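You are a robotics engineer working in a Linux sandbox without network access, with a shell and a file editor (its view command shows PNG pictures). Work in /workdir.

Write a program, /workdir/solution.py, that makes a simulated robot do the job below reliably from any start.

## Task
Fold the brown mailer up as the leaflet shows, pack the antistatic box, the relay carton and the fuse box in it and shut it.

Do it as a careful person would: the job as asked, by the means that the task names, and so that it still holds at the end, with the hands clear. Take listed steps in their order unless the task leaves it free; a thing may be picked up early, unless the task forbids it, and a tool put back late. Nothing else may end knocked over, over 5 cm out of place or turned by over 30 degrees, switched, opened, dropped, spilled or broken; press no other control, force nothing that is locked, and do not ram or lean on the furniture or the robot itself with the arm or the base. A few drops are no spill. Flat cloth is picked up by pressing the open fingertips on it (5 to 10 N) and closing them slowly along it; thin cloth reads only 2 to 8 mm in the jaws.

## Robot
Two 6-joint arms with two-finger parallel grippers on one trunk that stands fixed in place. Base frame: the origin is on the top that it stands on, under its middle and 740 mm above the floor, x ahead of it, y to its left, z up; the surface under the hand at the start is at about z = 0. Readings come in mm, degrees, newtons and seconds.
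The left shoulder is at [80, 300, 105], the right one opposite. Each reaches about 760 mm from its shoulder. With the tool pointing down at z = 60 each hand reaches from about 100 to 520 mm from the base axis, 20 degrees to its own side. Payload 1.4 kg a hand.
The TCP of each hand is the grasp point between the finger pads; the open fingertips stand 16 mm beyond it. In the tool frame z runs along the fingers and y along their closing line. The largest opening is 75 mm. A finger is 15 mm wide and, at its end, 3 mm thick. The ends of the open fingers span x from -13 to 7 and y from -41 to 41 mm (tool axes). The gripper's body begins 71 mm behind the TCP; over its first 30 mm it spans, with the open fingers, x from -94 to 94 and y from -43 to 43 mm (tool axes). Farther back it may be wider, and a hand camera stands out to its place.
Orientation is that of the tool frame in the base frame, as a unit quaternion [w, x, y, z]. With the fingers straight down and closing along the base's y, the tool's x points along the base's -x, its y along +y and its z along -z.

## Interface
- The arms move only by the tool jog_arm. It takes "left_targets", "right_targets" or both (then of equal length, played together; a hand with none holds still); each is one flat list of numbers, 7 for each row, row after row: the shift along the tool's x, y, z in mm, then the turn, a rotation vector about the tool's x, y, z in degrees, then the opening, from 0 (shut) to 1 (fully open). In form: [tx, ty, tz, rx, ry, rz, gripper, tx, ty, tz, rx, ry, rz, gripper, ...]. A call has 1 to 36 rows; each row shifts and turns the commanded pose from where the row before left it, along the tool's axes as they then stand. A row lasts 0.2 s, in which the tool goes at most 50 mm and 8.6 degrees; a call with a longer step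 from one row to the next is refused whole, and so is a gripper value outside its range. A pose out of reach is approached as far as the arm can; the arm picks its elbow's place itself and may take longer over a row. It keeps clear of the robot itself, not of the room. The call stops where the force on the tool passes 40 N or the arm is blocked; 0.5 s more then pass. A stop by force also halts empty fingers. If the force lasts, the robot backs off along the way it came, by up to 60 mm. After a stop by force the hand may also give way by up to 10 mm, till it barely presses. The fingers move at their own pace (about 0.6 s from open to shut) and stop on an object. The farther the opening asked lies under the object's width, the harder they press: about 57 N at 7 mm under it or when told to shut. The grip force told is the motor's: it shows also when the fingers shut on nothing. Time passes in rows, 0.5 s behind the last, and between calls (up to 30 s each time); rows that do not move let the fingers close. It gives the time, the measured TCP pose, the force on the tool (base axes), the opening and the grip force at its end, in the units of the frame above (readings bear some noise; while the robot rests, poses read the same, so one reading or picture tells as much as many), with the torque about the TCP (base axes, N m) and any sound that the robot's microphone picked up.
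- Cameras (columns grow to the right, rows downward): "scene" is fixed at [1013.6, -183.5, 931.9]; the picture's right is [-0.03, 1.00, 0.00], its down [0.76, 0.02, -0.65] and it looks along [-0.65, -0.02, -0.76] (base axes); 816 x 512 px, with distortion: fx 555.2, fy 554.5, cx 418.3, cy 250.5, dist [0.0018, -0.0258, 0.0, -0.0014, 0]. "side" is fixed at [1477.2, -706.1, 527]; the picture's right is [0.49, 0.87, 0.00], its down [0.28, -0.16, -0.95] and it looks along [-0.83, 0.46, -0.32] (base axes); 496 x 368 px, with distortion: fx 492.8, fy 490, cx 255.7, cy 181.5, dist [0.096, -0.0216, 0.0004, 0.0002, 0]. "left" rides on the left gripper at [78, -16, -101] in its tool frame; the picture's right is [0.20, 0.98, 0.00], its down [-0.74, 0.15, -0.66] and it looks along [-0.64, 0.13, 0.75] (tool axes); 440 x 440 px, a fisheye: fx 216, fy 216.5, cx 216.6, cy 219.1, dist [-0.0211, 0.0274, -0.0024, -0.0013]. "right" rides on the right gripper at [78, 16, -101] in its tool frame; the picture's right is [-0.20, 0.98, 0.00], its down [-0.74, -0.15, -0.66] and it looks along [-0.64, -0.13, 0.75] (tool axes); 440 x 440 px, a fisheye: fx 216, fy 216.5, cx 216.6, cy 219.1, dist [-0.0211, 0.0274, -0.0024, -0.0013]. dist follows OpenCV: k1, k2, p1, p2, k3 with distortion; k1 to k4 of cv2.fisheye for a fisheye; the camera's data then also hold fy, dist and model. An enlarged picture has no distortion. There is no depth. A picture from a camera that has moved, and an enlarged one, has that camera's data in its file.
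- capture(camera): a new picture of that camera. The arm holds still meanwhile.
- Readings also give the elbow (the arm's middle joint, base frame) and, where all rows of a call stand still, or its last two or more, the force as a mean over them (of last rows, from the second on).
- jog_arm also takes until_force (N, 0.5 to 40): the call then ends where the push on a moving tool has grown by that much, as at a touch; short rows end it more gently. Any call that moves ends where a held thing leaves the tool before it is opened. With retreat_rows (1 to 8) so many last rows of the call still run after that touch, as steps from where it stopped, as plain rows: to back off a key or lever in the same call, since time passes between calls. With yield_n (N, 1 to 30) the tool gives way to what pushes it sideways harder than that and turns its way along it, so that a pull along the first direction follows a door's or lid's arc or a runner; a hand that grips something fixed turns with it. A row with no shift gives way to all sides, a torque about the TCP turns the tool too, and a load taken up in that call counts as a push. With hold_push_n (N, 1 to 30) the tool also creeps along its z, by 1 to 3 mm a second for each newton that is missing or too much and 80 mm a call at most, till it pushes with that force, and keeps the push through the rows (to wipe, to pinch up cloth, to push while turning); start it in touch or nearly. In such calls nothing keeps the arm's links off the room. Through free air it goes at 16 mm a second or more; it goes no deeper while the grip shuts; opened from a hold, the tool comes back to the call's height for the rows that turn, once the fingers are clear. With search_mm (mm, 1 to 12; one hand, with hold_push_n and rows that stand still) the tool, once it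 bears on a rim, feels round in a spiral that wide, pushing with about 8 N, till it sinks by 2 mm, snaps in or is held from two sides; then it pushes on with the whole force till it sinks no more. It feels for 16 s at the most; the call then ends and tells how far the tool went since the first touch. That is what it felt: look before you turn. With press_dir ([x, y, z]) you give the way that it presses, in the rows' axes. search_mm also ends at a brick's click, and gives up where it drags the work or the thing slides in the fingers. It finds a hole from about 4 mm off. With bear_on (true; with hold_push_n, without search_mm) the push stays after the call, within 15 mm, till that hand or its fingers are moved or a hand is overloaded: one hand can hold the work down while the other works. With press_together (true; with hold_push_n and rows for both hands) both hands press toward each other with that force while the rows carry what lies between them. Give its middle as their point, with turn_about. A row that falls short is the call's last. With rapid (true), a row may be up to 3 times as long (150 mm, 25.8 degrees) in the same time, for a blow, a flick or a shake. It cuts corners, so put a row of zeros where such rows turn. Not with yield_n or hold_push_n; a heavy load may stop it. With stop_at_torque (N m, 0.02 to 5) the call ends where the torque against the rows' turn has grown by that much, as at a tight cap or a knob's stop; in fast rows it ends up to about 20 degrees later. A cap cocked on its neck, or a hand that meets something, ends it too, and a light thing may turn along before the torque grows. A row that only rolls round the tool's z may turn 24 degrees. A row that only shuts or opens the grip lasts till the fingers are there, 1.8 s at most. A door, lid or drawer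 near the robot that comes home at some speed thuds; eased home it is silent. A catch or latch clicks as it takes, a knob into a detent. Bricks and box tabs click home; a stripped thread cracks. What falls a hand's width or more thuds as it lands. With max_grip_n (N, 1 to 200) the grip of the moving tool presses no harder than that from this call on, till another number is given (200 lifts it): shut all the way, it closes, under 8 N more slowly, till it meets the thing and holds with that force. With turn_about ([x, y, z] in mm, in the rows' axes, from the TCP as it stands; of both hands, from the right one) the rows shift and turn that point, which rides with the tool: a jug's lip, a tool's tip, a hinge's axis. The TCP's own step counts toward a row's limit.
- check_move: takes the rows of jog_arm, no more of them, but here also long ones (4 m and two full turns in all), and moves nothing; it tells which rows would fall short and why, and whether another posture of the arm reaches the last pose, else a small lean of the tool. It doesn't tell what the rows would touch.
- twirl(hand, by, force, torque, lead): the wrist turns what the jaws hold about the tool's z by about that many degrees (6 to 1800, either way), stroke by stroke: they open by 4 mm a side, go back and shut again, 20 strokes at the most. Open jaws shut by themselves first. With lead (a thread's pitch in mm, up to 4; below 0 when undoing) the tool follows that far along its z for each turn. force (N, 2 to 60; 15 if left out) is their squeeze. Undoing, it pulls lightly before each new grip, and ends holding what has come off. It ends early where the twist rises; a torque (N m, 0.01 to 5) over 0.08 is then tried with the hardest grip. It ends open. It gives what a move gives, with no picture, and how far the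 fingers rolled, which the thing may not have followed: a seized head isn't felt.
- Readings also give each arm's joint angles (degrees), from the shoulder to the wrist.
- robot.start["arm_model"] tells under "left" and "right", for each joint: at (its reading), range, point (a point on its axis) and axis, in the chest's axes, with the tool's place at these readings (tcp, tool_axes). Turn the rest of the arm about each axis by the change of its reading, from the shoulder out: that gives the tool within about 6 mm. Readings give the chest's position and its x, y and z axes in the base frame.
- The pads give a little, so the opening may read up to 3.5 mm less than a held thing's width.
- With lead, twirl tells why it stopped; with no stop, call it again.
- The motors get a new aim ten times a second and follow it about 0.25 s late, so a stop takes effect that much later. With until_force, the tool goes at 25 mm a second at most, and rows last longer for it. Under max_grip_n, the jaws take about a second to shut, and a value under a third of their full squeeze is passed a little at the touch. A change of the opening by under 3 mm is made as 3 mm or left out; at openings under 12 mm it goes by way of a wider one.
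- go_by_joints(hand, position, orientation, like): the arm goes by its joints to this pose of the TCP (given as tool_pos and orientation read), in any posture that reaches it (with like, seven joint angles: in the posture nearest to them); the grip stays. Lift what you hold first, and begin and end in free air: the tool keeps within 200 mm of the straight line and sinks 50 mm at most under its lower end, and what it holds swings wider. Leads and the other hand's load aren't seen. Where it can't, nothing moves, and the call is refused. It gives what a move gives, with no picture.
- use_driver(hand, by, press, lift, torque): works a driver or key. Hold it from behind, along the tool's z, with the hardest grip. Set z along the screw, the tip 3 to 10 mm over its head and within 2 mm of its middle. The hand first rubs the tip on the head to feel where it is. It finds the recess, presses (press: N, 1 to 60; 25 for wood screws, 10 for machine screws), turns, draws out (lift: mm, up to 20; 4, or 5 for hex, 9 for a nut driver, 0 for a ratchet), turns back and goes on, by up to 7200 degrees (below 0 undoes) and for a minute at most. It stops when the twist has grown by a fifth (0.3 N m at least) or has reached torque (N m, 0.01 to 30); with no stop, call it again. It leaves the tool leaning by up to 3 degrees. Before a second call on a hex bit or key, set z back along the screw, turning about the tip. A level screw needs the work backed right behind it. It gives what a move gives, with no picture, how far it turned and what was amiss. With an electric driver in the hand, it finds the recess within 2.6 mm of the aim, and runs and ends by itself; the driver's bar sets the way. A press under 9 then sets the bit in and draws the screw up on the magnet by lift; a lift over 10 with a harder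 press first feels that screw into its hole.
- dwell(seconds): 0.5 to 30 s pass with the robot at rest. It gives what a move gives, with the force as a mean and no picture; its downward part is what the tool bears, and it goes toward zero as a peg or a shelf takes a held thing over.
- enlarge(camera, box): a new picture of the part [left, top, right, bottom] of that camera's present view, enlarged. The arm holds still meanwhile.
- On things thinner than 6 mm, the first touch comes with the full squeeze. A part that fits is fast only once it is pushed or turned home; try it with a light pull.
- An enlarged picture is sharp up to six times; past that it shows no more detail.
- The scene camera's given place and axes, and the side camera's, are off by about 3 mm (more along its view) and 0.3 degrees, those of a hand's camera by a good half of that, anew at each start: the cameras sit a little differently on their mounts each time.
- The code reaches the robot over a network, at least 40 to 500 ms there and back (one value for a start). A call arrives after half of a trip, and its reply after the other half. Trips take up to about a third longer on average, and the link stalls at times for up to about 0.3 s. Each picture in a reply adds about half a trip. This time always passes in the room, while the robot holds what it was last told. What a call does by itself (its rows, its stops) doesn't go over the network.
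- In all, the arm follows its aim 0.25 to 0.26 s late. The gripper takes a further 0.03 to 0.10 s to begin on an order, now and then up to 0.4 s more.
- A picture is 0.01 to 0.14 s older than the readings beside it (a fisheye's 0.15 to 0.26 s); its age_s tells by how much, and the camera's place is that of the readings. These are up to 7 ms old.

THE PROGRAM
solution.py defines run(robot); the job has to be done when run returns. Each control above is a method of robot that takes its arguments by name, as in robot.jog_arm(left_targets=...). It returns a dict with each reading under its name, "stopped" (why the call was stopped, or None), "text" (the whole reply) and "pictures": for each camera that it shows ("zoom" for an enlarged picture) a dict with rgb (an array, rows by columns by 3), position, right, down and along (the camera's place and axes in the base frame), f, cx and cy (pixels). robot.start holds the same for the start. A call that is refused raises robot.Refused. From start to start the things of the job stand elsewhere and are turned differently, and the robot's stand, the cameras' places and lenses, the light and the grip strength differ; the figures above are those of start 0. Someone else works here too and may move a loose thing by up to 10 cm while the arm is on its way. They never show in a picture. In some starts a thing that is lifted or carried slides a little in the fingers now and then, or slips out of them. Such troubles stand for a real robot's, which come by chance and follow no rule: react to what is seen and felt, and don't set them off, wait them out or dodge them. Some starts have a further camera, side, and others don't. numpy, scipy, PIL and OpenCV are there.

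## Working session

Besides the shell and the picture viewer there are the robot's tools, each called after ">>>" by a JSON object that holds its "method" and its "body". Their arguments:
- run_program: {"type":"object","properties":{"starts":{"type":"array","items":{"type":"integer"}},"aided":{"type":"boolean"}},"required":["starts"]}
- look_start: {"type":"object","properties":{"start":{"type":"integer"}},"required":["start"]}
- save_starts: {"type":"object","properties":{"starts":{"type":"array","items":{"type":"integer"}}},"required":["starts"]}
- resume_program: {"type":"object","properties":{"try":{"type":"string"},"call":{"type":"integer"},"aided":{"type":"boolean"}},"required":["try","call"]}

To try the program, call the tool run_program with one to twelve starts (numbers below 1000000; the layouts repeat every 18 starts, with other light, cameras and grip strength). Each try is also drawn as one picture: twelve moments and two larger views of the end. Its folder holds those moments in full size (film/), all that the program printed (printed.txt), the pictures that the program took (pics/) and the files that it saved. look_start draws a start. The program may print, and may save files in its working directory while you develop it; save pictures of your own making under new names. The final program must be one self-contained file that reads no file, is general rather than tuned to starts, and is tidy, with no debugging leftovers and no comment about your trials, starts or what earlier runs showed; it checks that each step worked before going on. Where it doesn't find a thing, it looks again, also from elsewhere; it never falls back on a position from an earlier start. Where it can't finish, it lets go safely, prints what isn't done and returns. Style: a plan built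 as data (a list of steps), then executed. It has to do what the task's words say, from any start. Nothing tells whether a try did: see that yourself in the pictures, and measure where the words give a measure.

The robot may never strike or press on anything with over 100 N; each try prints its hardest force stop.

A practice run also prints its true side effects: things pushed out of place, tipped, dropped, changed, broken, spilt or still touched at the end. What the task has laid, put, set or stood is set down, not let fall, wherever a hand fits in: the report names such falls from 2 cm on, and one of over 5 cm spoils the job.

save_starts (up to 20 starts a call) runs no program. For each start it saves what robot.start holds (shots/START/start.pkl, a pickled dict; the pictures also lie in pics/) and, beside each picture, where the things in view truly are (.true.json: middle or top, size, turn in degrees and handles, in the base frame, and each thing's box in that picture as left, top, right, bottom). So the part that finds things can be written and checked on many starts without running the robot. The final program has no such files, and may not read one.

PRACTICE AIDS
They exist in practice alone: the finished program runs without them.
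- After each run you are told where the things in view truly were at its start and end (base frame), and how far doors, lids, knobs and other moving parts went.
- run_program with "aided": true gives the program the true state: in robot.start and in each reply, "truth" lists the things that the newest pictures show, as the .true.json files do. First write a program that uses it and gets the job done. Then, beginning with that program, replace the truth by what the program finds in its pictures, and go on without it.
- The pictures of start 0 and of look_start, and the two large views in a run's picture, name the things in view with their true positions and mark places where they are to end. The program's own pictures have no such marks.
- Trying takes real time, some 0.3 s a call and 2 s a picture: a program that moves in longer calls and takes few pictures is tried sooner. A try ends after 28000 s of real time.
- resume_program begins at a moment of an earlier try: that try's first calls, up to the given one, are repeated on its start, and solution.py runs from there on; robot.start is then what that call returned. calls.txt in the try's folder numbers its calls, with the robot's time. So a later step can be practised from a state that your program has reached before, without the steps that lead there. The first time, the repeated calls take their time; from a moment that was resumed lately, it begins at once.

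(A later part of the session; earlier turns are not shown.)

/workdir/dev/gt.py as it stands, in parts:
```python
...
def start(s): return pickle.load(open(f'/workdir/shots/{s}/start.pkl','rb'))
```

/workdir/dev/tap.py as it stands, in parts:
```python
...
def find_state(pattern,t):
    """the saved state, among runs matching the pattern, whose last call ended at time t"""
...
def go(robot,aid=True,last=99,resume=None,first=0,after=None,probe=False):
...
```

```bash
cd /workdir; cat src/hand.py src/fold.py
```

```text
from track import *


# ---------------------------------------------------------------- a hand at the mailer

EDGE = np.array([7.0, 0.0, 16.0])            # the corner of the fingertips on the camera's side


def finger(side, opening, x=1.5):
    """The tip of one finger, in tool axes."""
    return np.array([x, side * (opening / 2 + 1.5), 16.0])


def between(x, keys):
    """Interpolate a table {x: values}."""
    return [np.interp(x, list(keys), column) for column in zip(*keys.values())]


class Hand:
    """A hand whose poses are given in the mailer's frame as for the left hand; the right hand mirrors them."""

    def __init__(self, job, name):
        self.job, self.rig, self.name, self.arm = job, job.rig, name, job.rig.arm[name]
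        self.sign = 1 if name == "left" else -1
        self.side = "+" if name == "left" else "-"

    def world(self):
        return self.job.M @ np.diag([self.sign, 1, 1, 1.0])

    def way(self, T, grip=None, force=None, tip=TIP, straight=True):
        flip = np.array([1, self.sign, 1, 1.0])
        return Way(self.world() @ T * flip, grip, None if force is None else self.world()[:3, :3] @ force, tip * flip[:3], straight)

    def to(self, p, R, grip=None, force=None, tip=TIP, straight=True):
        return self.way(at(p, R, tip), grip, force, tip, straight)

    def local(self, T):
        return np.linalg.inv(self.world()) @ T * [1, self.sign, 1, 1.0]

    def tip(self, tip=TIP):
        return apply(self.local(self.arm.true()), tip)

    def lag(self):
        """How far the fingertips stand from their goal."""
        return self.tip() - apply(self.local(self.arm.fk(self.arm.goal)), TIP)

    def go(self, *ways, **options):
        self.rig.move(**{self.name: ways}, **options)

    def reach(self, *ways, within=1.5, **options):
        """Go through free air and come to stand exactly."""
        self.go(*ways, still=1, **options)
        self.rig.settle(self.name, within=within)

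    def follow(self, way, gain):
        """Go to `way` against whatever holds the hand back."""
        self.go(way, speed=50, still=1)
        self.arm.pull(gain, 9)

    def grip(self, opening, squeeze=None, rows=4):
        self.go(Way(grip=opening), still=rows, squeeze=squeeze)
        return self.arm.opening

    def hold(self, p, R, force, opening, tip=TIP):
        """Press the mailer down at p with the fingertips."""
        p = np.array(p, float)
        self.reach(self.to([*p[:2], 115], R, opening, None, tip, False), self.to(p + 10 * UP, R, tip=tip), within=2)
        self.go(self.to(p, R, tip=tip), self.to(p, R, None, -force * UP, tip), speed=70, still=1)

    def lift(self, height=115):
        """Ease off and rise straight up."""
        T = self.arm.true()
        self.arm.trim = np.zeros(6)
        self.go(Way(T), speed=100)
        self.go(Way(pose(max(height - self.arm.tip()[2], 0) * UP) @ T), speed=140)

    def home(self, farther=0):
        """The pose from which the hand's camera looks at the mailer."""
        return self.to([205 + farther, -25, 170 + farther / 2], lean(0, 45, 90), 75, straight=False)
from hand import *


# ---------------------------------------------------------------- folding
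# A crease keeps a little over half of the angle that it was bent to, so every panel is bent well past its place.

def pry(hand, edge, out, width, camera, angle):
    """Raise a flat flap: one fingertip pins it at its crease, the other takes its edge, and the hand tips over."""
    edge, out, camera = (np.array([*v, 0.0]) for v in (edge, out, camera))
    R = axes(-UP, camera)
    side = -np.sign(R[:, 1] @ out)

    def pinning(p, turn, opening, **options):
        return hand.way(at(p, rot(np.cross(out, UP) * turn) @ R, finger(side, opening)), **options)

    pin, wide = edge - (width - 1.5) * out + 3 * UP, min(75, width + 9)
    hand.reach(pinning(pin + 100 * UP, -2, wide, grip=wide, straight=False), pinning(pin + 9 * UP, -2, wide))
    hand.go(pinning(pin, -3, wide), pinning(pin, -3, wide, force=-23 * UP, tip=finger(side, 34)), speed=50, still=2)
    hand.job.note("pry down", hand)
    opening = hand.grip(width - 16, 10, 5)
    hand.job.note("pry shut", hand)
    tip = finger(side, opening)
    pin = hand.tip(tip) * (1, 1, 0) + 3 * UP
    for turn in (10, angle):
        hand.go(pinning(pin, turn, opening, force=-14 * UP, tip=tip), speed=60, turn=30)
        hand.job.note(f"pry {turn}", hand)
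    hand.grip(75, 200, 3)
    hand.go(pinning(pin + 7 * UP, angle, opening), pinning(pin + 47 * UP - 7 * out, angle, opening),
            pinning(pin + 107 * UP - 7 * out, 0, opening), speed=120)


def raise_back(hand, holder, angles):
    """Pinch the raised wing, roll lid and back wall over the base, and bend the lid back on the return."""
    def pinch(wing, back=0, lid=0, x=140, gap=0):
        return frame("wing+", {"back": back, "lid": lid, "wing+": wing}) @ pose((x, 200, 1.5 + gap), axes((-1, 0, 0), (0, -1, 0)))

    first, wing = angles["back"], angles["wing" + hand.side]
    holder.hold((170, -10, 3), lean(0, 35, 90), 20, 0)
    if first < 20:
        R = pinch(52)[:3, :3]
        edge = apply(frame("wing+", {"wing+": wing}), (155.4, 200, 1.5)) + 10 * R[:, 1] * np.sign(R[2, 1])
        scoop = lambda depth: pose(edge + (depth - 16) * R[:, 2], R)
        hand.reach(hand.way(pose(70 * UP) @ scoop(-20), 38, straight=False), hand.way(scoop(-12)))
        hand.go(hand.way(scoop(17)), speed=50)
        hand.go(hand.way(pinch(40, x=154, gap=10)), hand.way(pinch(55, x=154, gap=15)), hand.way(pinch(55, gap=8)), hand.way(pinch(55)), speed=40)
    else:
        hand.reach(hand.way(pinch(wing, first, angles["lid"], 215), 55, straight=False), hand.way(pinch(wing, first, angles["lid"])))
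    if hand.grip(0, 200, 5) < 1:
        raise Failed("the wing is not in the fingers")
    hand.job.note("pinch", hand)
    rolled = lambda back, **options: hand.way(pinch(np.interp(back, (15, 90, 150, 170), (55, 5, -15, -25)), back), **options)
    for backs in ((15, 30, 45), (60, 75, 90), (105, 120, 135), (150, 160, 170)):
        if backs[-1] > first:
            hand.go(*[rolled(back) for back in backs if back > first], speed=80, turn=30)
            hand.job.note(f"roll {backs[-1]}", hand)
    for force in (18, 22, 25, 28, 28):
        hand.go(rolled(170, force=-force * UP), speed=60, still=8)
        hand.job.note("press", hand)
        if hand.tip()[2] < 32:
            break
    hand.go(rolled(165), Way(pose(110 * UP) @ rolled(170).T), speed=80)
    for back, lid, angle in ((120, 10, -5), (100, 0, 0), (90, -20, 15), (90, -40, 25), (90, -60, 40), (85, -30, 20)):
        hand.go(hand.way(pinch(angle, back, lid)), speed=80, turn=30)
        hand.job.note(f"back {back} {lid}", hand)
    hand.grip(38, rows=3)
    hand.go(Way(hand.arm.true() @ pose((0, 0, -70))))
    holder.lift()


def raise_front(hand, holder):
    """Slip the fingertips under the front wall's edge and push it over along its arc."""
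    def on_wall(angle, radius, inward=0.0, onward=0.0, up=0, **options):
        share = np.clip((angle - 30) / 60, 0, 1)
        out, on = np.array([0, -cos(angle), sin(angle)]), np.array([0, sin(angle), cos(angle)])
        R = lean(-30 + 30 * share, 45 - 10 * share, -5 + 5 * share)
        return hand.to(np.array([28, -66.6, 1.5 + up]) + radius * out, R, force=onward * on - inward * out, **options)

    def where():
        _, y, z = hand.tip() - (0, -66.6, 1.5)
        return np.degrees(np.arctan2(z, -y)), np.hypot(y, z)

    holder.hold((45, 27, 3), lean(0, 32, 0), 20, 30)
    hand.reach(on_wall(0, 86, up=90, grip=0, straight=False), on_wall(0, 86, up=1))
    hand.go(on_wall(1, 68), on_wall(1, 66, 4, 1), speed=40, still=1)
    angle, extra = 0, 1.5
    for _ in range(20):
        before, (angle, radius) = angle, where()
        aim, extra = 12 + 1.1 * angle, np.clip(extra + 0.2 * (8 - angle + before), 0, 7)
        if aim > 145:
            hand.go(on_wall(152, 55, 3, 20), speed=50, still=12)
            hand.job.note("press", hand)
            break
        radius = max(55, min(radius, 68) - 3 * (aim > 45))
        hand.go(on_wall(aim, radius, 4 * np.clip((70 - aim) / 30, 0, 1), 1.5 + 0.03 * aim + extra), speed=50)
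        hand.job.note(f"front {aim:.0f}", hand)
    hand.go(*[on_wall(a, 55) for a in (140, 110, 80) if a < angle + 15], on_wall(70, 115), speed=80)
    holder.lift()


def fold_ear(hand, wall, wall_angle, first, last):
    """Sweep an ear from angle `first` round into the box, and on to angle `last`."""
    ear, end = wall + " ear+", 1 if wall == "back" else -1
    keys = ({-20: (-3, 62, 44, 28), 45: (-5, 58, 60, 31), 135: (-8, 56, 65, 32)} if wall == "back" else
            {-60: (0, 15, 110, 36), 0: (0, 25, 120, 36), 135: (15, 35, 135, 34)})
    grips = {-38: (60, 20), -20: (54, 17), 0: (48, 14), 20: (46, 8), 35: (46, 5)} if wall == "back" else {0: (46, 5)}

    def behind(angle, out=0, off=0, push=0.0, up=0, **options):
        (toward, tilt, camera, height), (radius, gap) = between(angle, keys), between(angle, grips)
        F = frame(ear, {wall: wall_angle, ear: angle})
        p = apply(F, (105 + radius + out, end * (66.6 + height), -gap - off)) + up * UP
        return hand.to(p, lean(toward, tilt, camera), force=push * F[:3, 2], **options)

    if wall == "back" and first < 40:
        hand.go(behind(max(first, -15), 48, -15, up=60, grip=0, straight=False), behind(first, 34, -9), behind(first, 6, 11), speed=120)
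    else:
        hand.go(behind(first, 0, 12, up=80 - 35 * (wall == "back"), grip=0, straight=False), behind(first, 0, 12), speed=120)
    hand.go(behind(first), speed=60)
    for angles in ((-30, -20, -10, 0), (20, 35, 50), (70, 90, 110), (130, 150, last)):
        ways = [behind(a, push=1.5) for a in angles if a > first]
        if ways:
            hand.go(*ways, speed=60)
            hand.job.note(f"{wall} ear {angles[-1]}", hand)
    hand.go(behind(145), behind(120), behind(90), behind(65, 0, 3), behind(55, 29, 7, up=15), speed=100)
    hand.lift()


def at_side(hand, x, z, tilt, opening=0, force=(0, 0), **options):
    """A way that puts the outer fingertip at (x, z) of the side wall's middle."""
    return hand.to((x, -6, z), lean(0, tilt, 90), opening, np.array([force[0], 0, force[1]]), finger(-1, opening), **options)


def round_side(hand, angle, radius, tilt, opening=0):
    return at_side(hand, 108 + radius * cos(angle), 1.5 + radius * sin(angle), tilt, opening, (-sin(angle), cos(angle)))


def raise_side(hand, overhangs):
    """Slip the fingertips under the end of a side panel, which is pried up or overhangs the table, and stand it up."""
    low = -14 if overhangs else 4
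    hand.reach(at_side(hand, 266, 70, 44, straight=False), at_side(hand, 260 + 6 * overhangs, low + 3, 44), within=1.2)
    hand.go(at_side(hand, 250, low, 44), at_side(hand, 241, low, 45, force=(-1, -1)), at_side(hand, 231, 16, 55, force=(-1, 0)),
            at_side(hand, 217, 22, 58, force=(-1, 0)), speed=40)
    hand.job.note("in", hand)
    for angle, tilt in ((18, 58), (28, 66), (40, 72), (55, 70), (75, 64), (95, 58)):
        x, _, z = hand.tip()
        hand.go(round_side(hand, angle, max(106, np.hypot(x - 108, z) - 5), tilt), speed=70)
        hand.job.note(f"raise {angle}", hand)
    hand.go(at_side(hand, 135, 105, 62), at_side(hand, 195, 90, 70), speed=120)


def roll_side(hand):
    """Push the panel over near its end, which loads the ears least, while the other finger comes down outside the wall."""
    hand.go(at_side(hand, 200, 85, 70, 66), speed=120, still=3)
    hand.go(*[at_side(hand, x, z, tilt, 66, (-1, 0)) for x, z, tilt in ((176, 90, 70), (146, 102, 68), (108, 110, 64))], speed=60)
    hand.job.note("again", hand)
    roll = ((90, 108, 57, 66, -2, -1), (73, 100, 47, 66, -2, -2), (62, 86, 33, 66, -1, -3), (57, 69, 20, 66, -0.5, -3.5),
            (59, 55, 14, 64, 0, -4), (68, 43, 9, 54, 0, -4))
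    for first, shift in ((0, 0), (2, 6), (2, -6)):
        for x, z, tilt, opening, *force in roll[first:]:
            hand.go(at_side(hand, x + shift, z, tilt, opening, force), speed=50)
            hand.job.note(f"over {z}", hand)
        if hand.lag()[2] < 15:
            break
        hand.go(at_side(hand, 70, 92, 35, 66), speed=50, still=2)
    else:
        raise Failed("the inner wall doesn't go down")
    hand.go(*[at_side(hand, x, z, tilt, opening, (-1, -5)) for x, z, tilt, opening in ((76, 32, 5, 42), (81, 24, 0, 34), (83, 18, -6, 32))], speed=40)
    hand.job.note("in", hand)


def lock_side(hand):
    """Pinch the double wall and draw it down over the slots, then press on its top until the tabs click."""
    if hand.grip(0, 200, 4) < 5:
        raise Failed("the double wall is not in the fingers")
    hand.go(at_side(hand, 104, 26, 0), speed=40)
    for attempt in range(3):
        hand.job.note("shut", hand)
        if hand.arm.opening < 9.6:
            break
        hand.grip(0 if attempt % 2 else max(0.8, hand.arm.opening - 9), 200, 3)
    width = hand.arm.opening
    for less in (1.5, 2.0, 2.6):
        hand.grip(max(width - less, 0))
        if hand.arm.squeeze < 24:
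            break
    opening, squeeze = hand.arm.grip, min(hand.arm.squeeze, 22)
    hand.go(at_side(hand, 104 - opening / 2, hand.tip()[2] - 2, 0, opening, (0, -squeeze)),
            at_side(hand, 104 - opening / 2, 12, 0, opening, (0, -1.25 * squeeze)), speed=25, still=2)
    hand.job.note("down", hand)
    middle = hand.tip()[0]
    hand.go(hand.to((middle, -6, 14), lean(0, 0, 90), 24), still=3)
    hand.go(hand.to((middle - 3, -6, 100), lean(0, 0, 90)))
    hand.grip(0, rows=2)
    top = lambda z, force: hand.to((middle - 0.5, -6, z), lean(0, 0, 90), force=-force * UP)
    hand.reach(top(80, 0))
    for force in (22, 30):
        if hand.rig.heard.count("click") < 2:
            hand.go(top(71, 0 if force < 30 else 22), top(71, force), speed=40, still=3)
            hand.job.note("top", hand)
    hand.lift()


def crease_tuck(hand, lid):
    """Pinch the tuck flap at its end and bend it forward; its spring is what will hold the lid shut."""
    def pinch(angle, x=68, **options):
        return hand.way(frame("tuck", {"back": 89, "lid": lid, "tuck": angle}) @ at((x, 298, 1.5), axes((-1, 0, 0), (0, -1, 0))), **options)

    first = hand.job.angles["tuck"]
    hand.reach(pinch(first, 160, grip=55, straight=False), pinch(first), within=2)
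    hand.grip(0, 200, 5)
    hand.job.note("pinch", hand)
    for angle in (30, 60, 90, 115):
        if angle > first:
            hand.go(pinch(max(angle - 15, first)), pinch(angle), speed=100)
            hand.job.note(f"tuck {angle}", hand)
    hand.go(*[pinch(a) for a in (100, 85, 70, 60)], speed=100)
    hand.grip(30, rows=3)
    hand.go(Way(hand.arm.true() @ pose((0, 0, -70))))


def crease_wing(hand, lid):
    """Sweep a wing forward with one finger while the other passes behind the lid, then pinch the two together."""
    F, R = frame("lid", {"back": 89, "lid": lid}), axes((-cos(20), -sin(20), 0), (0, -1, 0))
    tip = finger(np.sign(R[2, 1]), 66)

    def behind(angle, gap=3, radius=45, push=0, **options):
        normal = np.array([-sin(angle), 0, cos(angle)])
        p = np.array([97 + radius * cos(angle), 190, 1.5 + radius * sin(angle)]) - gap * normal
        return hand.way(F @ at(p, R, tip), 66, F[:3, :3] @ normal * push, tip, **options)

    hand.go(behind(0, 20, 85, straight=False), behind(0, 14), still=1)
    for angles in ((0, 15), (30, 45), (60, 75), (90, 105), (120, 135)):
        hand.go(*[behind(a, push=2) for a in angles], speed=60)
        hand.job.note(f"wing {angles[-1]}", hand)
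    hand.go(behind(135))
    hand.grip(9, 200, 5)
    hand.job.note("pinch", hand)
    hand.grip(66, rows=3)
    hand.go(behind(110), behind(90, 10), behind(70, 20, 60), behind(30, 20, 85), speed=100)


def shut_lid(hand, holder, first, spring):
    """Span the corner of lid and tuck flap with the fingers, squeeze it sharp, swing it into the box and press the lid home."""
    def corner(lid, tuck, out=0, wider=0, down=0.0, onward=0.0):
        F = frame("lid", {"back": 89, "lid": lid})
        a, b = apply(F, (5, 233.5, 0)), apply(frame("tuck", {"back": 89, "lid": lid, "tuck": tuck}), (5, 300.5, 0))
        inward, side = unit(np.cross((1, 0, 0), b - a)), np.array([1.0, 0, 0])
        inward *= np.sign(inward @ ((a + b) / 2 - apply(F, (5, 263.5, 1.5))))
        R = axes(inward * cos(60) - side * sin(60), inward * sin(60) + side * cos(60))
        return hand.to((a + b) / 2 - out * inward, R, min(75, np.linalg.norm(b - a) + wider), onward * F[:3, 2] - down * UP, EDGE)

    above = corner(first, spring, 15, 20)
    hand.reach(Way(pose(hand.world()[:3, :3] @ (125, 0, 65)) @ above.T, 75, straight=False), Way(pose(45 * UP) @ above.T), above, within=2)
    for lid in (first, *[a for a in (-5, 8, 20) if a > first]):
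        hand.go(corner(lid, spring, -2, 10, onward=1.2 * (lid > first)), speed=50)
    hand.job.note("lid", hand)
    for tuck, down, wider in ((spring, 0, 0), (72, 2, 0), (87, 3, 0), (102, 3.5, -2), (117, 4, -4), (120, 4, -7)):
        hand.follow(corner(17, tuck, 0, wider, down, 0.6), 0.7)
        hand.job.note(f"fold {tuck}", hand)
    for lid in (26, 35, 43, 52, 61, 70):
        hand.follow(corner(lid, 120, 0, -9, min(3, (70 - lid) / 10), 0.6), 0.4)
        hand.job.note(f"lid {lid}", hand)
        if lid == 61:
            T = holder.arm.true()
            holder.go(Way(T), Way(pose(holder.world()[:3, :3] @ (60, 0, 35)) @ T), speed=120)
    start, level = hand.local(hand.arm.fk(hand.arm.goal)), pose(R=lean(0, 55, 0))
    rear = lambda opening: finger(np.sign(start[1, 1]), opening - 3, 7)
    p = apply(start, rear(hand.arm.grip))
    for opening, share in ((38, 0.3), (52, 0.6), (70, 1)):
        hand.follow(hand.to(p, blend(start, level, share)[:3, :3], opening, -0.5 * UP, rear(opening)), 0.3)
        hand.job.note(f"open {opening}", hand)
    for z in (90, 80, 71):
        hand.follow(hand.to([*p[:2], z], level[:3, :3], 70, -2 * UP, rear(70)), 0.6)
        hand.job.note(f"down {z}", hand)
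    hand.go(hand.to([*p[:2], 70], level[:3, :3], 70, -10 * UP, rear(70)), still=3)
    hand.lift(150)
```

```bash
cd /workdir; cat src/plan.py; sed -n 1,250p src/job.py
```

```text
from job import *


# ---------------------------------------------------------------- the plan

class Step:
    """`act` is repeated until `done`. `creases` gives (least, usual, most) degrees for the creases that it works on,
    and `needs` the earlier steps that must still hold."""

    def __init__(self, name, act, *args, creases=None, done=None, unless=None, needs=(), tries=3, look=True):
        self.name, self.act, self.args, self.creases = name, act, args, creases or {}
        self.check, self.unless, self.needs, self.tries, self.look = done, unless, needs, tries, look

    def done(self, job):
        if self.unless and self.unless():
            return True
        return all(low <= job.angles[c] <= high for c, (low, _, high) in self.creases.items()) and (not self.check or self.check())


def make_plan(job):
    near, far = job.near, job.far
    plan = [
        Step("set the things aside", job.clear_one, job.items, done=lambda: all(map(job.is_ready, job.items)), tries=10, look=False),
        Step("slide the blank in front of the robot", job.slide, 0, done=lambda: job.is_at(0), tries=5),
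        Step("measure it there", job.measure_flat, done=lambda: job.measured, look=False),
        Step("pry up a lid wing", pry, near, (-155.4, 207), (-1, 0), 58.4, (0, 1), 60, creases={"wing" + far.side: (17, 27, 60)}),
        Step("raise the back wall", raise_back, far, near, job.angles,
             creases={"back": (70, 83, 100), "lid": (-40, -14, 15), "back ear+": (-180, -38, 180), "back ear-": (-180, -38, 180),
                      "wing" + far.side: (-180, 6, 180)}),
        Step("draw the mailer near", job.slide, 1, done=lambda: job.is_at(1)),
        Step("pry up the front wall", pry, near, (60, -134), (0, -1), 67.4, (1, 0), 35, creases={"front": (7, 10, 120)}),
        Step("raise the front wall", raise_front, near, far,
             creases={"front": (80, 92, 110), "front ear+": (-180, -41, 180), "front ear-": (-180, -41, 180)}),
        Step("push the mailer out", job.slide, 2, done=lambda: job.is_at(2)),
    ]
    walls = []
    for hand in (far, near):
        k = hand.side
        before = [
            Step("fold a back ear in", job.ear, hand, "back", creases={"back ear" + k: (72, 84, 120)}),
            Step("fold a front ear in", job.ear, hand, "front", creases={"front ear" + k: (72, 84, 120)}),
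            Step("pry up a side panel", pry, hand, (250, -35), (1, 0), 67, (0, 1), 40, creases={"inner" + k: (7, 13, 120)},
                 unless=partial(job.is_loose, hand)),
        ]
        walls.append(Step("roll a side wall over and lock it", job.side, hand, done=partial(job.is_locked, hand), needs=before, tries=4,
                          creases={crease + k: (-180, angle, 180) for crease, angle in {**LOCKED, "front ear": 90, "back ear": 90}.items()}))
        plan += before + walls[-1:]
    plan += [Step("pack the " + item.name, job.pack, item, done=partial(job.is_packed, item), needs=walls, tries=5) for item in job.items]
    flaps = [
        Step("crease a lid wing", job.on_lid, near, crease_wing, creases={"wing" + near.side: (84, 92, 115)}),
        Step("crease the tuck flap", job.on_lid, far, crease_tuck, creases={"tuck": (40, 57, 100)}),
        Step("crease a lid wing", job.on_lid, far, crease_wing, creases={"wing" + far.side: (84, 92, 115)}),
    ]
    return plan + flaps + [Step("shut the lid", job.shut, creases={"lid": (84, 91, 100), "tuck": (-180, 89, 180)}, needs=walls + flaps)]


def carry_out(job, step):
    for _ in range(step.tries):
        if step.done(job):
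            return
        for earlier in step.needs:
            carry_out(job, earlier)
        for action in (partial(attempt, job, step), partial(inspect, job, step)):
            try:
                action()
            except Failed as trouble:
                print(f"{step.name}: {trouble}")
                job.let_go()
    if not step.done(job):
        raise Failed(step.name)


def attempt(job, step):
    if step.creases and not job.is_at(job.stage, 35) and not any(map(job.is_half_up, job.hands.values())):
        job.slide(job.stage)
        job.look()
    step.act(*step.args)


def inspect(job, step):
    if step.look:
        job.look({crease: usual for crease, (_, usual, _) in step.creases.items()})


def run(robot):
    job = Job(robot)
    plan = [Step("find the mailer and the things", job.survey, done=lambda: job.near is not None, look=False)]
    try:
        carry_out(job, plan[0])
        plan = make_plan(job)
        while plan:
            carry_out(job, plan[0])
            del plan[0]
    except Failed:
        job.let_go()
        print("Not done: " + "; ".join(step.name for step in plan))
from fold import *


# ---------------------------------------------------------------- the job

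STAGES = ((388, 65, 82), (290, 32, 90), (365, 35, 90))      # x, y, yaw of the mailer, worked left of the middle
SLOTS = {"antistatic box": (31, 26), "relay carton": (-48, -30), "fuse box": (42, -32)}     # X toward the packing hand
LOCKED = {"outer": 90, "top": 80, "inner": 99}
LANES = ((0, disc(185, 200, 45)), (1, disc(50, -175, 55)), (2, disc(160, 115, 72)), (2, disc(295, 168, 22)),
         (2, disc(258, -12, 28)))            # stage, and where the hands come low in it


def grasp(flip, pitch):
    """The tool's pose in an item's frame: closing across its width, the wrist pitched toward the camera."""
    return at((0, 0, 3.5 + 6 * abs(sin(pitch))), lean(flip, pitch, flip))


class Job:
    def __init__(self, robot):
        self.rig = Rig(robot)
        self.eyes = Eyes(self.rig)
        self.hands = {h: Hand(self, h) for h in HANDS}
        self.items = [Item(name, *spec) for name, spec in ITEMS.items()]
        self.M = self.table = self.packer = self.near = self.far = None
        self.angles, self.locks = dict.fromkeys(PANELS, 0.0), {"+": 0, "-": 0}
        self.stage, self.measured, self.lanes, self.carried = -1, False, LANES, None

    def note(self, *args):
        pass

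    # ---- finding things

    def survey(self):
        """Find blank, table and items, and choose where to work."""
        views = [self.eyes.capture("scene")]
        self.M, share = find_blank(views)
        if share < 0.6:
            self.rig.move(**{h: [Way(at((240, 420 * s, 130), lean(180, 10, 180)), straight=False)] for h, s in zip(HANDS, (1, -1))})
            views += [self.eyes.capture(c) for c in self.eyes.fixed]
            self.M, share = find_blank(views)
            if share < 0.5:
                raise Failed("the flat mailer is nowhere to be seen")
        views = self.calibrate(((300, 150, 140, 0), (380, 160, 120, 50), (270, 190, 170, -45)))
        self.table = find_table([v for v in views if v.camera == "scene"])
        if self.table is None:
            raise Failed("the table is not to be seen")
        self.packer = self.hands["right"]
        for item in self.items:
            if not self.spot(item, views):
                self.search(item)
        away = -1 if np.mean([item.T[1, 3] for item in self.items]) > self.M[1, 3] else 1
        self.packer = self.hands["right" if away > 0 else "left"]
        support = lambda s: min(depth(self.table, p) for p in apply(self.stages(s)[2], [(100, -20, 0), (-100, -20, 0), (0, -60, 0)]))
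        side = away if support(away) > min(5, support(-away)) else -away
        self.places = self.stages(side)
        self.near, self.far = (self.hands[h] for h in HANDS[::side])

    @staticmethod
    def stages(side):
        return [place(x, side * y, 90 + side * (yaw - 90)) for x, y, yaw in STAGES]

    def calibrate(self, stations):
        """Look at the flat blank from several sides, and learn from that where it and the hands truly are."""
        middle, views = apply(self.M, (0, 40, 0)), []
        for x, y, z, roll in stations:
            ways = {}
            for h, s in zip(HANDS, (1, -1)):
                p = np.array([x, s * np.clip(s * middle[1] + y, -50, 400), z])
                tilt = np.degrees(np.arctan2(np.linalg.norm((p - middle)[:2]), z + 60))
                ways[h] = [Way(at(p, lean(bearing(p - middle), min(tilt, 55), 180 + s * roll)), 75, straight=False)]
            self.rig.move(still=1, **ways)
            views += [self.eyes.capture(c) for c in (*HANDS, "scene")]
        M, share = find_blank(views[-1:])
        if share > 0.6 and np.linalg.norm(apply(M, (0, 40, 0)) - middle) > 35:
            self.M = M
            raise Failed("the mailer has been moved")
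        views += [v for v in (self.eyes.enlarge(c, apply(self.M, lifted(1.1 * BLANK))) for c in self.eyes.fixed) if v]
        self.M = self.eyes.calibrate(views, self.M)
        return views

    def measure_flat(self):
        self.calibrate(((330, 150, 120, 0), (400, 170, 110, 55), (300, 230, 90, -50), (260, 140, 160, 60), (400, 260, 100, 10)))
        self.measured = True

    def spot(self, item, views, z=0, near=None):
        """Take the item's pose from the best of those views that agree on it."""
        found = [f for f in (find_item(v, item, front_part(self.table, 150), z, near) for v in views) if f and f[1] < 4.5]
        backers = lambda T: sum(np.linalg.norm(T[:3, 3] - other[:3, 3]) < 25 for other, _ in found)
        if found:
            item.T = min(found, key=lambda f: f[1] - 1.5 * backers(f[0]))[0]
        return bool(found)

    def search(self, item):
        hand = self.packer
        for x, y, toward, tilt in ((300, 300, 180, 10), (380, 380, 160, 35), (220, 420, 180, 5), (380, 200, 150, 35), (230, 190, 110, 25)):
            s = hand.sign
            hand.go(Way(at((x, s * y, 150), lean(s * toward, tilt, 180)), 75, straight=False), still=1)
            if self.spot(item, [self.eyes.capture(c) for c in (hand.name, *self.eyes.fixed)]):
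                return
        raise Failed(f"the {item.name} is nowhere to be seen")

    def look(self, expected=None):
        """Stand both hands off and measure where the mailer lies and how its creases stand."""
        for farther in (0, 50, 0):
            self.rig.move(still=1, **{h: [hand.home(farther)] for h, hand in self.hands.items()})
            upright = self.angles["back"] > 30 or "back" in (expected or {})
            extent = apply(self.M, [(x, y, 0) for x in (-260, 260) for y in (-150, 150)] + [(0, 150, 260 * upright), (0, 330 * (self.angles["back"] < 30), 0)])
            views = [self.eyes.capture(h) for h in HANDS] + [self.eyes.enlarge(c, extent) for c in self.eyes.fixed]
            if self.measure([view for view in views if view], expected or {}):
                return
        raise Failed("the mailer can't be made out")

    def measure(self, views, expected):
        locked = [hand.side for hand in self.hands.values() if self.is_locked(hand)]
        angles = {**self.angles, **{crease + side: angle for side in locked for crease, angle in LOCKED.items()}}
        fit = track(self.eyes, views, self.M, angles, expected)
        self.note(f"share {fit.share:.2f}")
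        if fit.share < 0.5:
            return False
        for item in filter(self.is_in_box, self.items):
            item.T = fit.M @ inv(self.M) @ item.T
        self.M = fit.M
        self.angles.update(fit.angles)
        for h, hand in self.hands.items():
            hand.arm.correct(self.eyes.errors[h][6:] + fit.errors[h])
            self.locks[hand.side] *= is_rolled(self.angles, hand.side)
        return True

    # ---- moving things about

    def room(self, item):
        """For each cell of the table, how far it is from where this item would be in the way."""
        taken = [other.outline() for other in self.items if other is not item]
        stops = [self.M] + self.places[self.stage + 1:]
        for i, (A, B) in enumerate(zip(stops, stops[1:] + stops[-1:])):
            outline = BLANK if self.stage + i < 0 else np.minimum(BLANK, (250, 90))
            taken += [apply(blend(A, B, s), lifted(outline)) for s in np.linspace(0, 1, 12)]
        taken += [apply(self.places[stage], lifted(lane * (s, 1))) for stage, lane in self.lanes if stage >= self.stage for s in (1, -1)]
        taken += [disc(0, 0, 60), disc(60, 300, 70), disc(60, -300, 70)]
        taken += [np.array([(25, y), (95, y), (95, 2 * y), (25, 2 * y)]) for y in (200, -200)]
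        free = cv2.dilate(cover([self.table]), np.ones((7, 7))) & (1 - cover(taken))
        return cv2.distanceTransform(free, cv2.DIST_L2, 5) * CELL

    @staticmethod
    def margin(item, room, x, y, yaw):
        """The least room round the item and the fingers beside it, if it lay at (x, y, yaw)."""
        length, width = item.size[:2] / 2
        points = [(a * length, b * width) for a in (-1, -0.5, 0, 0.5, 1) for b in (-1, 0, 1)] + [(0, width + 10), (0, -width - 10)]
        cells = (np.stack([x, y], -1)[..., None, :] + apply(place(0, 0, yaw), lifted(points))[:, :2] - CORNER) / CELL
        cells = np.clip(np.round(cells).astype(int), 0, np.array(room.shape) - 1)
        return room[cells[..., 0], cells[..., 1]].min(-1)

    def grasps(self, T, pitches):
        """The grasps by which the packing hand can take up an item that lies at T."""
        for pitch in pitches:
            for flip in (0, 180):
                if self.can_reach(T @ grasp(flip, pitch)):
                    yield grasp(flip, pitch)

    def can_reach(self, T):
        return all(self.packer.arm.solve(pose(z * UP) @ T) is not None for z in (0, 45))

    def is_ready(self, item):
        """Out of the mailer's way, and lying so that it can be packed."""
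        return self.margin(item, self.room(item), *item.T[:2, 3], heading(item.T)) > 5 and any(True for _ in self.grasps(item.T, [20]))

    def parking(self, item, held):
        """A free place where an item that is held by grasp `held` can be set down and taken up again."""
        room, shoulder = self.room(item), self.packer.arm.points[0, :2]
        x, y = CELLS[::2, ::2, 0].ravel(), CELLS[::2, ::2, 1].ravel()
        radius = np.hypot(x - shoulder[0], y - shoulder[1])
        within = (radius > 175) & (radius < 470) & (x > 130) & (cover([front_part(self.table, 190)])[::2, ::2].ravel() > 0)
        x, y, radius = x[within], y[within], radius[within]
        ample, options = np.clip(room[::2, ::2].ravel()[within].max() / 5, 12, 25), []
        aside = 0.05 * (np.abs(y) - 0.6 * x) - 0.1 * np.maximum(radius - 340, 0)
        for yaw in range(0, 360, 15):
            camera = wrap(yaw + heading(held) - np.degrees(np.arctan2(y - shoulder[1], x - shoulder[0])) - 180)
            margin = self.margin(item, room, x, y, yaw)
            score = np.minimum(margin, ample) + aside - 0.02 * np.maximum(np.abs(camera) - 55, 0)
            options += [(score[i], x[i], y[i], yaw) for i in np.flatnonzero((margin > 9) & (np.abs(camera) < 95))]
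        tried = []
        for _, *spot in sorted(options, reverse=True):
            if all(np.abs(np.subtract(spot, old)).max() > 20 for old in tried):
                tried.append(spot)
                if self.can_reach(place(*spot) @ held) and any(True for _ in self.grasps(place(*spot), [20])):
                    return place(*spot)
                if len(tried) > 25:
                    break
        return None

    def approach(self, item, choose):
        """Hover over the item as `choose` says, and look again until it lies where it was thought to."""
        hand = self.packer
        for _ in range(4):
            held = choose()
            if held is None:
                return None
            before = item.T
            hand.reach(Way(pose(55 * UP) @ before @ held, 75, straight=False), within=2.5)
            if not self.spot(item, [self.eyes.capture(hand.name)], near=before[:3, 3]):
                hand.lift(150)
                self.search(item)
            turn = wrap(heading(item.T) - heading(before))
            item.T = item.T @ place(0, 0, 180 * (abs(turn) > 90))
            if np.linalg.norm(item.T[:3, 3] - before[:3, 3]) < 15 and abs(wrap(heading(item.T) - heading(before))) < 12:
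                return held
        raise Failed(f"the {item.name} doesn't keep its place")

    def pick(self, item, held, height):
        hand, T = self.packer, item.T @ held
        hand.reach(Way(pose(24 * UP) @ T, min(75, item.size[1] + 22)))
        hand.reach(Way(T), speed=80)
        hand.grip(0, 25, 6)
        self.check_held(item)
        self.carried = item, T
        hand.go(Way(pose(25 * UP) @ T), Way(pose(height * UP) @ T), speed=120)
        self.check_held(item)

    def holds(self, item):
        return abs(self.packer.arm.opening - item.size[1] + 1) < 5 and self.packer.arm.squeeze > 3

    def check_held(self, item):
        if not self.holds(item):
            raise Failed(f"the {item.name} is not in the fingers")

    def put(self, item, T, opening, height):
        """Lower the tool to pose T, let the item go and rise."""
        hand = self.packer
        hand.reach(Way(pose(12 * UP) @ T), speed=100)
        self.check_held(item)
        hand.go(Way(T, force=-1.0 * UP), speed=40, still=2)
        self.carried = None
        hand.grip(item.size[1] + opening, 200)
        hand.go(Way(T), Way(T @ pose((0, 0, -height))), speed=100)

    def set_aside(self, item):
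        """Carry the item to a free place; False if there is none for it yet."""
        def choose():
            for held in self.grasps(item.T, (20, 0, 35, -15)):
                goal[:] = [self.parking(item, held)]
                if goal[0] is not None:
                    return held

        goal = []
        held = self.approach(item, choose)
        if held is None:
            return False
        self.pick(item, held, 55)
        item.T = goal[0]
        self.packer.go(Way(pose(55 * UP) @ item.T @ held, straight=False))
```

```bash
cd /workdir; sed -n 251,470p src/job.py
```

```text
        self.put(item, item.T @ held, 16, 60)
        return True

    def draw_near(self, item):
        """Press on an item that can't be grasped where it lies, and draw it toward the middle of the arm's reach."""
        def choose():
            out = item.T[:2, 3] - hand.arm.points[0, :2]
            tilt = np.interp(np.linalg.norm(out), (150, 300, 450, 620), (-25, 10, 20, 50))
            return inv(item.T) @ at(apply(item.T, item.size[2] * UP), lean(bearing(-out), tilt, bearing(-out)))

        hand = self.packer
        held = self.approach(item, choose)
        T, start = item.T @ held, item.T[:3, 3]
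        others = [other for other in self.items if other is not item]

        def worth(shift):
            path = [start + s * shift for s in np.linspace(0.2, 1, 5)]
            room = min(min(depth(self.table, p), np.linalg.norm(p) - 80, *(-depth(o.outline(), p) for o in others)) for p in path)
            radius = np.linalg.norm((start + shift - hand.arm.points[0])[:2])
            return min(room - item.size[0] / 2, 10) - 0.3 * max(abs(radius - 330) - 100, 0) - 0.02 * np.linalg.norm(shift)

        shift = max((d * np.array([cos(a), sin(a), 0]) for a in range(0, 360, 15) for d in (60, 100, 140, 180)), key=worth)
        hand.reach(Way(pose(12 * UP) @ T, 14))
        hand.go(Way(T), Way(T, force=-6 * UP), speed=50, still=1)
        hand.go(Way(pose(shift) @ T, force=2 * unit(shift) - 6 * UP), speed=70, still=1)
        hand.lift(75)
        item.T = pose(shift) @ item.T

    def clear_one(self, items):
        """Deal with one of the items that isn't ready."""
        waiting = [item for item in items if not self.is_ready(item)]
        for item in waiting:
            if self.set_aside(item):
                return
        stuck = [item for item in waiting if not any(True for _ in self.grasps(item.T, (20, 0, 35, -15)))]
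        if stuck:
            self.draw_near(stuck[0])
        elif self.lanes:
            self.lanes = ()
        else:
            raise Failed("there is no free place on the table")

    def press_points(self, goal):
        """Two points of the mailer, and tool axes, by which the hands can slide it to `goal`."""
        path = [blend(self.M, goal, s) for s in (0, 0.25, 0.5, 0.75, 1)]
        flat = self.angles["back"] < 30
        points = [(x, y, 3) for x in range(-210, 211, 30) for y in range(-105, 300, 30) if depth(BLANK, (x, y)) > 27] if flat else \
                 [(hand.sign * x, y, z) for hand in self.hands.values() for x, y, z in
                  ([(105, -25, 71)] if self.angles["outer" + hand.side] > 60 else [(85, 0, 3), (125, 0, 3), (140, 0, 3)])]
        points = np.array([p for p in points if all(depth(self.table, q) > 12 and np.linalg.norm(q) > 170 for q in (apply(M, p) for M in path))])
        tracks, usable = np.array([apply(M, points) for M in path]), {}
        for h in HANDS:
            radius = np.linalg.norm((tracks - self.rig.arm[h].points[0])[..., :2], axis=-1)
            usable[h] = np.flatnonzero((radius.min(0) > 235) & (radius.max(0) < 500))
        score = lambda i, j: min((tracks[:, i, 1] - tracks[:, j, 1]).min(), 290) - 0.3 * np.linalg.norm((points[i] + points[j]) / 2 - (0, 20, 3))
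        for pair in sorted(((i, j) for i in usable["left"] for j in usable["right"]), key=lambda pair: -score(*pair))[:15]:
            if (tracks[:, pair[0], 1] - tracks[:, pair[1], 1]).min() < 165:
                continue
            choice = {}
            for h, i, s in zip(HANDS, pair, (1, -1)):
                arm = self.rig.arm[h]
                out = (tracks[:, i] - arm.points[0])[:, :2]
                tilt = np.interp(np.linalg.norm(out, axis=1).max(), (300, 500), (8, 25))
                R = lean(bearing(-out[2]), tilt, bearing(-out[2])) if flat else lean(90 * s, 20, 90 * s + 8 * s)
                if all(arm.solve(at(p, R), 50) is not None for p in tracks[::2, i]):
                    choice[h] = (points[i], R)
            if len(choice) == 2:
                return choice
        return None

    def slide(self, stage):
        """Press on the mailer with both hands and slide it to the place of this stage, or as far as they can."""
        for share in (1, 0.7, 0.45, 0.25):
            goal = blend(self.M, self.places[stage], 1.1 * share)
            choice = self.press_points(goal)
            if choice:
                break
        else:
            raise Failed("the hands can't slide the mailer from where it lies")
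        start, move, force = self.M, self.rig.move, 9
        on = lambda h, M, shift=0: at(apply(M, choice[h][0]) + shift, choice[h][1])
        move(still=1, **{h: [Way(on(h, start, 110 * UP), 0, straight=False), Way(on(h, start, 14 * UP))] for h in HANDS})
        move(speed=50, still=1, **{h: [Way(on(h, start)), Way(on(h, start), force=-force * UP)] for h in HANDS})
        lag = lambda h, M: (apply(M, choice[h][0]) - self.rig.arm[h].tip()) * (1, 1, 0)
        off = {h: -lag(h, start) for h in HANDS}
        push = {h: 0.35 * force * unit(lag(h, goal) + off[h] + 1e-6) - force * UP for h in HANDS}
        move(speed=70, still=1, **{h: [Way(on(h, blend(start, goal, s), off[h]), force=push[h]) for s in (0.02, 0.25, 0.5, 0.75, 1)] for h in HANDS})
        extra = dict.fromkeys(HANDS, 0)
        for _ in range(3):
            left = {h: lag(h, goal) + off[h] for h in HANDS}
            self.note(f"slide {choice['left'][0]} {choice['right'][0]} {left['left']} {left['right']} z {[self.rig.arm[h].tip()[2].round() for h in HANDS]}")
            if max(np.linalg.norm(v) for v in left.values()) < 3:
                break
            extra = {h: extra[h] + left[h] for h in HANDS}
            move(speed=40, still=1, **{h: [Way(on(h, goal, off[h] + extra[h]), force=push[h])] for h in HANDS})
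        now = {h: self.rig.arm[h].true() for h in HANDS}
        move(speed=100, **{h: [Way(now[h], force=-force * UP), Way(now[h]), Way(pose(105 * UP) @ now[h])] for h in HANDS})
        self.M, self.stage = blend(start, goal, 0.88), max(self.stage, stage - (share < 1))

    def is_at(self, stage, within=14):
        return np.linalg.norm(apply(inv(self.M) @ self.places[stage], [(-150, 0, 0), (150, 0, 0)]) - [(-150, 0, 0), (150, 0, 0)], axis=1).max() < within

    def pack(self, item):
        """Take the item up and lay it in its place in the box, the wrist leaning away from the nearest wall."""
        hand, (x, y) = self.packer, SLOTS[item.name]
        beside = Way(at((270, 290 * hand.sign, 115), lean(180, 8, 180)), straight=False)
        hand.go(beside)
        held = self.approach(item, lambda: next(self.grasps(item.T, [20]), None))
        if held is None:
            return self.clear_one([item])
        self.pick(item, held, 110)
        roll = 15 * np.sign(y)
        T = pose((x, y, 3 + item.size[1] / 2 * sin(15)), rot([roll, 0, 0])) @ grasp(0, 20)
        over = lambda p, opening=None: hand.to(p, T[:3, :3], opening)
        hand.go(beside, hand.to((205, -25, 125), lean(0, 25, 0), straight=False))
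        self.check_held(item)
        hand.reach(over((x + 8, 0.3 * y, 105)))
        self.check_held(item)
        hand.go(hand.way(T @ pose((0, 0, -30))), speed=80)
        self.put(item, hand.way(T).T, 9, 55)
        item.T = self.M @ pose((hand.sign * x, y, 3))
        hand.go(over((x - 5, 0, 110), 75), still=2)
        seen = self.spot(item, [self.eyes.capture(hand.name)], 3, item.T[:3, 3])
        hand.go(over((x + 35, 0, 120)), hand.to((205, -25, 140), lean(0, 35, 20)))
        if not seen:
            self.search(item)

    def is_in_box(self, item):
        return self.stage == 2 and (np.abs(apply(inv(self.M), item.T[:3, 3])[:2]) < (100, 65)).all()

    def is_packed(self, item):
        corners = apply(inv(self.M), lifted(item.outline()))
        return np.abs(corners[:, 0]).max() < 93 and corners[:, 1].min() > -60 and corners[:, 1].max() < 68

    # ---- the steps that fold

    def hold_floor(self, hand, y=-12):
        hand.hold((38, y, 3), lean(0, 32, 0), 20, 36)

    def hold_rim(self, hand):
        for x in (95, 87):
            hand.hold((x, -38, 68), lean(0, 62, 0), 20, 36, EDGE)
            self.note("rim", hand)
            if hand.lag()[2] > -12:
                return
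            hand.lift()
        raise Failed("the hand slips off the side wall")

    def other(self, hand):
        return self.near if hand is self.far else self.far

    def ear(self, hand, wall):
        loose = not is_rolled(self.angles, self.other(hand).side)
        self.hold_floor(self.other(hand), 24 if loose and wall == "back" else -12)      # there a finger keeps the wall from tipping in
        fold_ear(hand, wall, self.angles[wall], self.angles[wall + " ear" + hand.side], 170 if loose else 163)
        self.other(hand).lift()

    def overhangs(self, hand):
        """Whether the end of the side panel lies beyond the table's edge."""
        return depth(self.table, apply(hand.world(), (238, -6, 0))) < -4

    def is_loose(self, hand):
        """Whether fingers can get under the end of the side panel."""
        ends = [apply(frame("inner" + hand.side, self.angles), (248 * hand.sign, 0, 0))[2], self.angles["outer" + hand.side] - 15]
        return self.overhangs(hand) or max(ends) > 10

    def side(self, hand):
        self.hold_floor(self.other(hand))
        self.rig.heard = ""
        if is_rolled(self.angles, hand.side):
            hand.reach(at_side(hand, 85, 110, 0, 36, straight=False), at_side(hand, 85, 26, 0, 36))
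        else:
            if self.angles["outer" + hand.side] < 25:
                raise_side(hand, self.overhangs(hand))
            else:
                hand.go(at_side(hand, 195, 110, 70, 66, straight=False))
            roll_side(hand)
        lock_side(hand)
        self.other(hand).lift()
        self.locks[hand.side] += max(self.rig.heard.count("click"), 0.7)

    def is_half_up(self, hand):
        return self.angles["outer" + hand.side] > 10 and not self.is_locked(hand)

    def is_locked(self, hand):
        """Both tabs have clicked, or the wall has been pressed home three times."""
        return self.locks[hand.side] >= 2

    def on_lid(self, hand, action):
        self.hold_rim(self.other(hand))
        action(hand, self.angles["lid"] + self.angles["back"] - 89)
        self.other(hand).lift()

    def shut(self):
        self.hold_rim(self.near)
        shut_lid(self.far, self.near, self.angles["lid"] + self.angles["back"] - 89, self.angles["tuck"])

    def let_go(self):
        """After a mishap: put back what is carried, open the fingers and draw both hands up and away."""
        for hand in self.hands.values():
            arm = hand.arm
            for escape in (-30 * arm.true()[:3, 2], 20 * UP + 30 * unit((arm.tip() - arm.points[0]) * (1, 1, 0))):
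                try:
                    arm.restart()
                    if hand is self.packer and self.carried and self.holds(self.carried[0]):
                        item, T = self.carried
                        hand.lift()
                        hand.go(Way(pose(100 * UP) @ T, straight=False))
                        self.put(item, T, 16, 30)
                    hand.grip(min(75, arm.opening + 25), 200, 3)
                    hand.go(Way(pose(escape) @ arm.true()), speed=80)
                    hand.lift()
                    break
                except Failed:
                    continue
```

```bash
cd /workdir; cat > solution.py <<'E'
import sys; sys.path.insert(0,'/workdir/dev')
from tap import *
def run(robot):
    j=find_state('062',robot.start['t'])
    go(robot,aid=False,resume='062',last=99 if j.next>16 else 12,probe=False)
E
grep '^#' runs/062_start13/out.txt | tail -5; grep '^#' runs/062_start5/out.txt | tail -5;  grep '^#' runs/062_start12/out.txt | tail -3
```

```text
#16 roll a side wall over and lock it c350 t=631
#17 pack the antistatic box c390 t=694
#18 pack the relay carton c412 t=730
#19 pack the fuse box c438 t=775
#20 crease a lid wing c466 t=817
#8 push the mailer out c226 t=378
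#9 fold a back ear in c238 t=398
#10 fold a front ear in c258 t=429
#11 pry up a side panel c278 t=460
#12 roll a side wall over and lock it c278 t=460
#7 raise the front wall c189 t=358
#8 push the mailer out c214 t=406
#9 fold a back ear in c224 t=426
```

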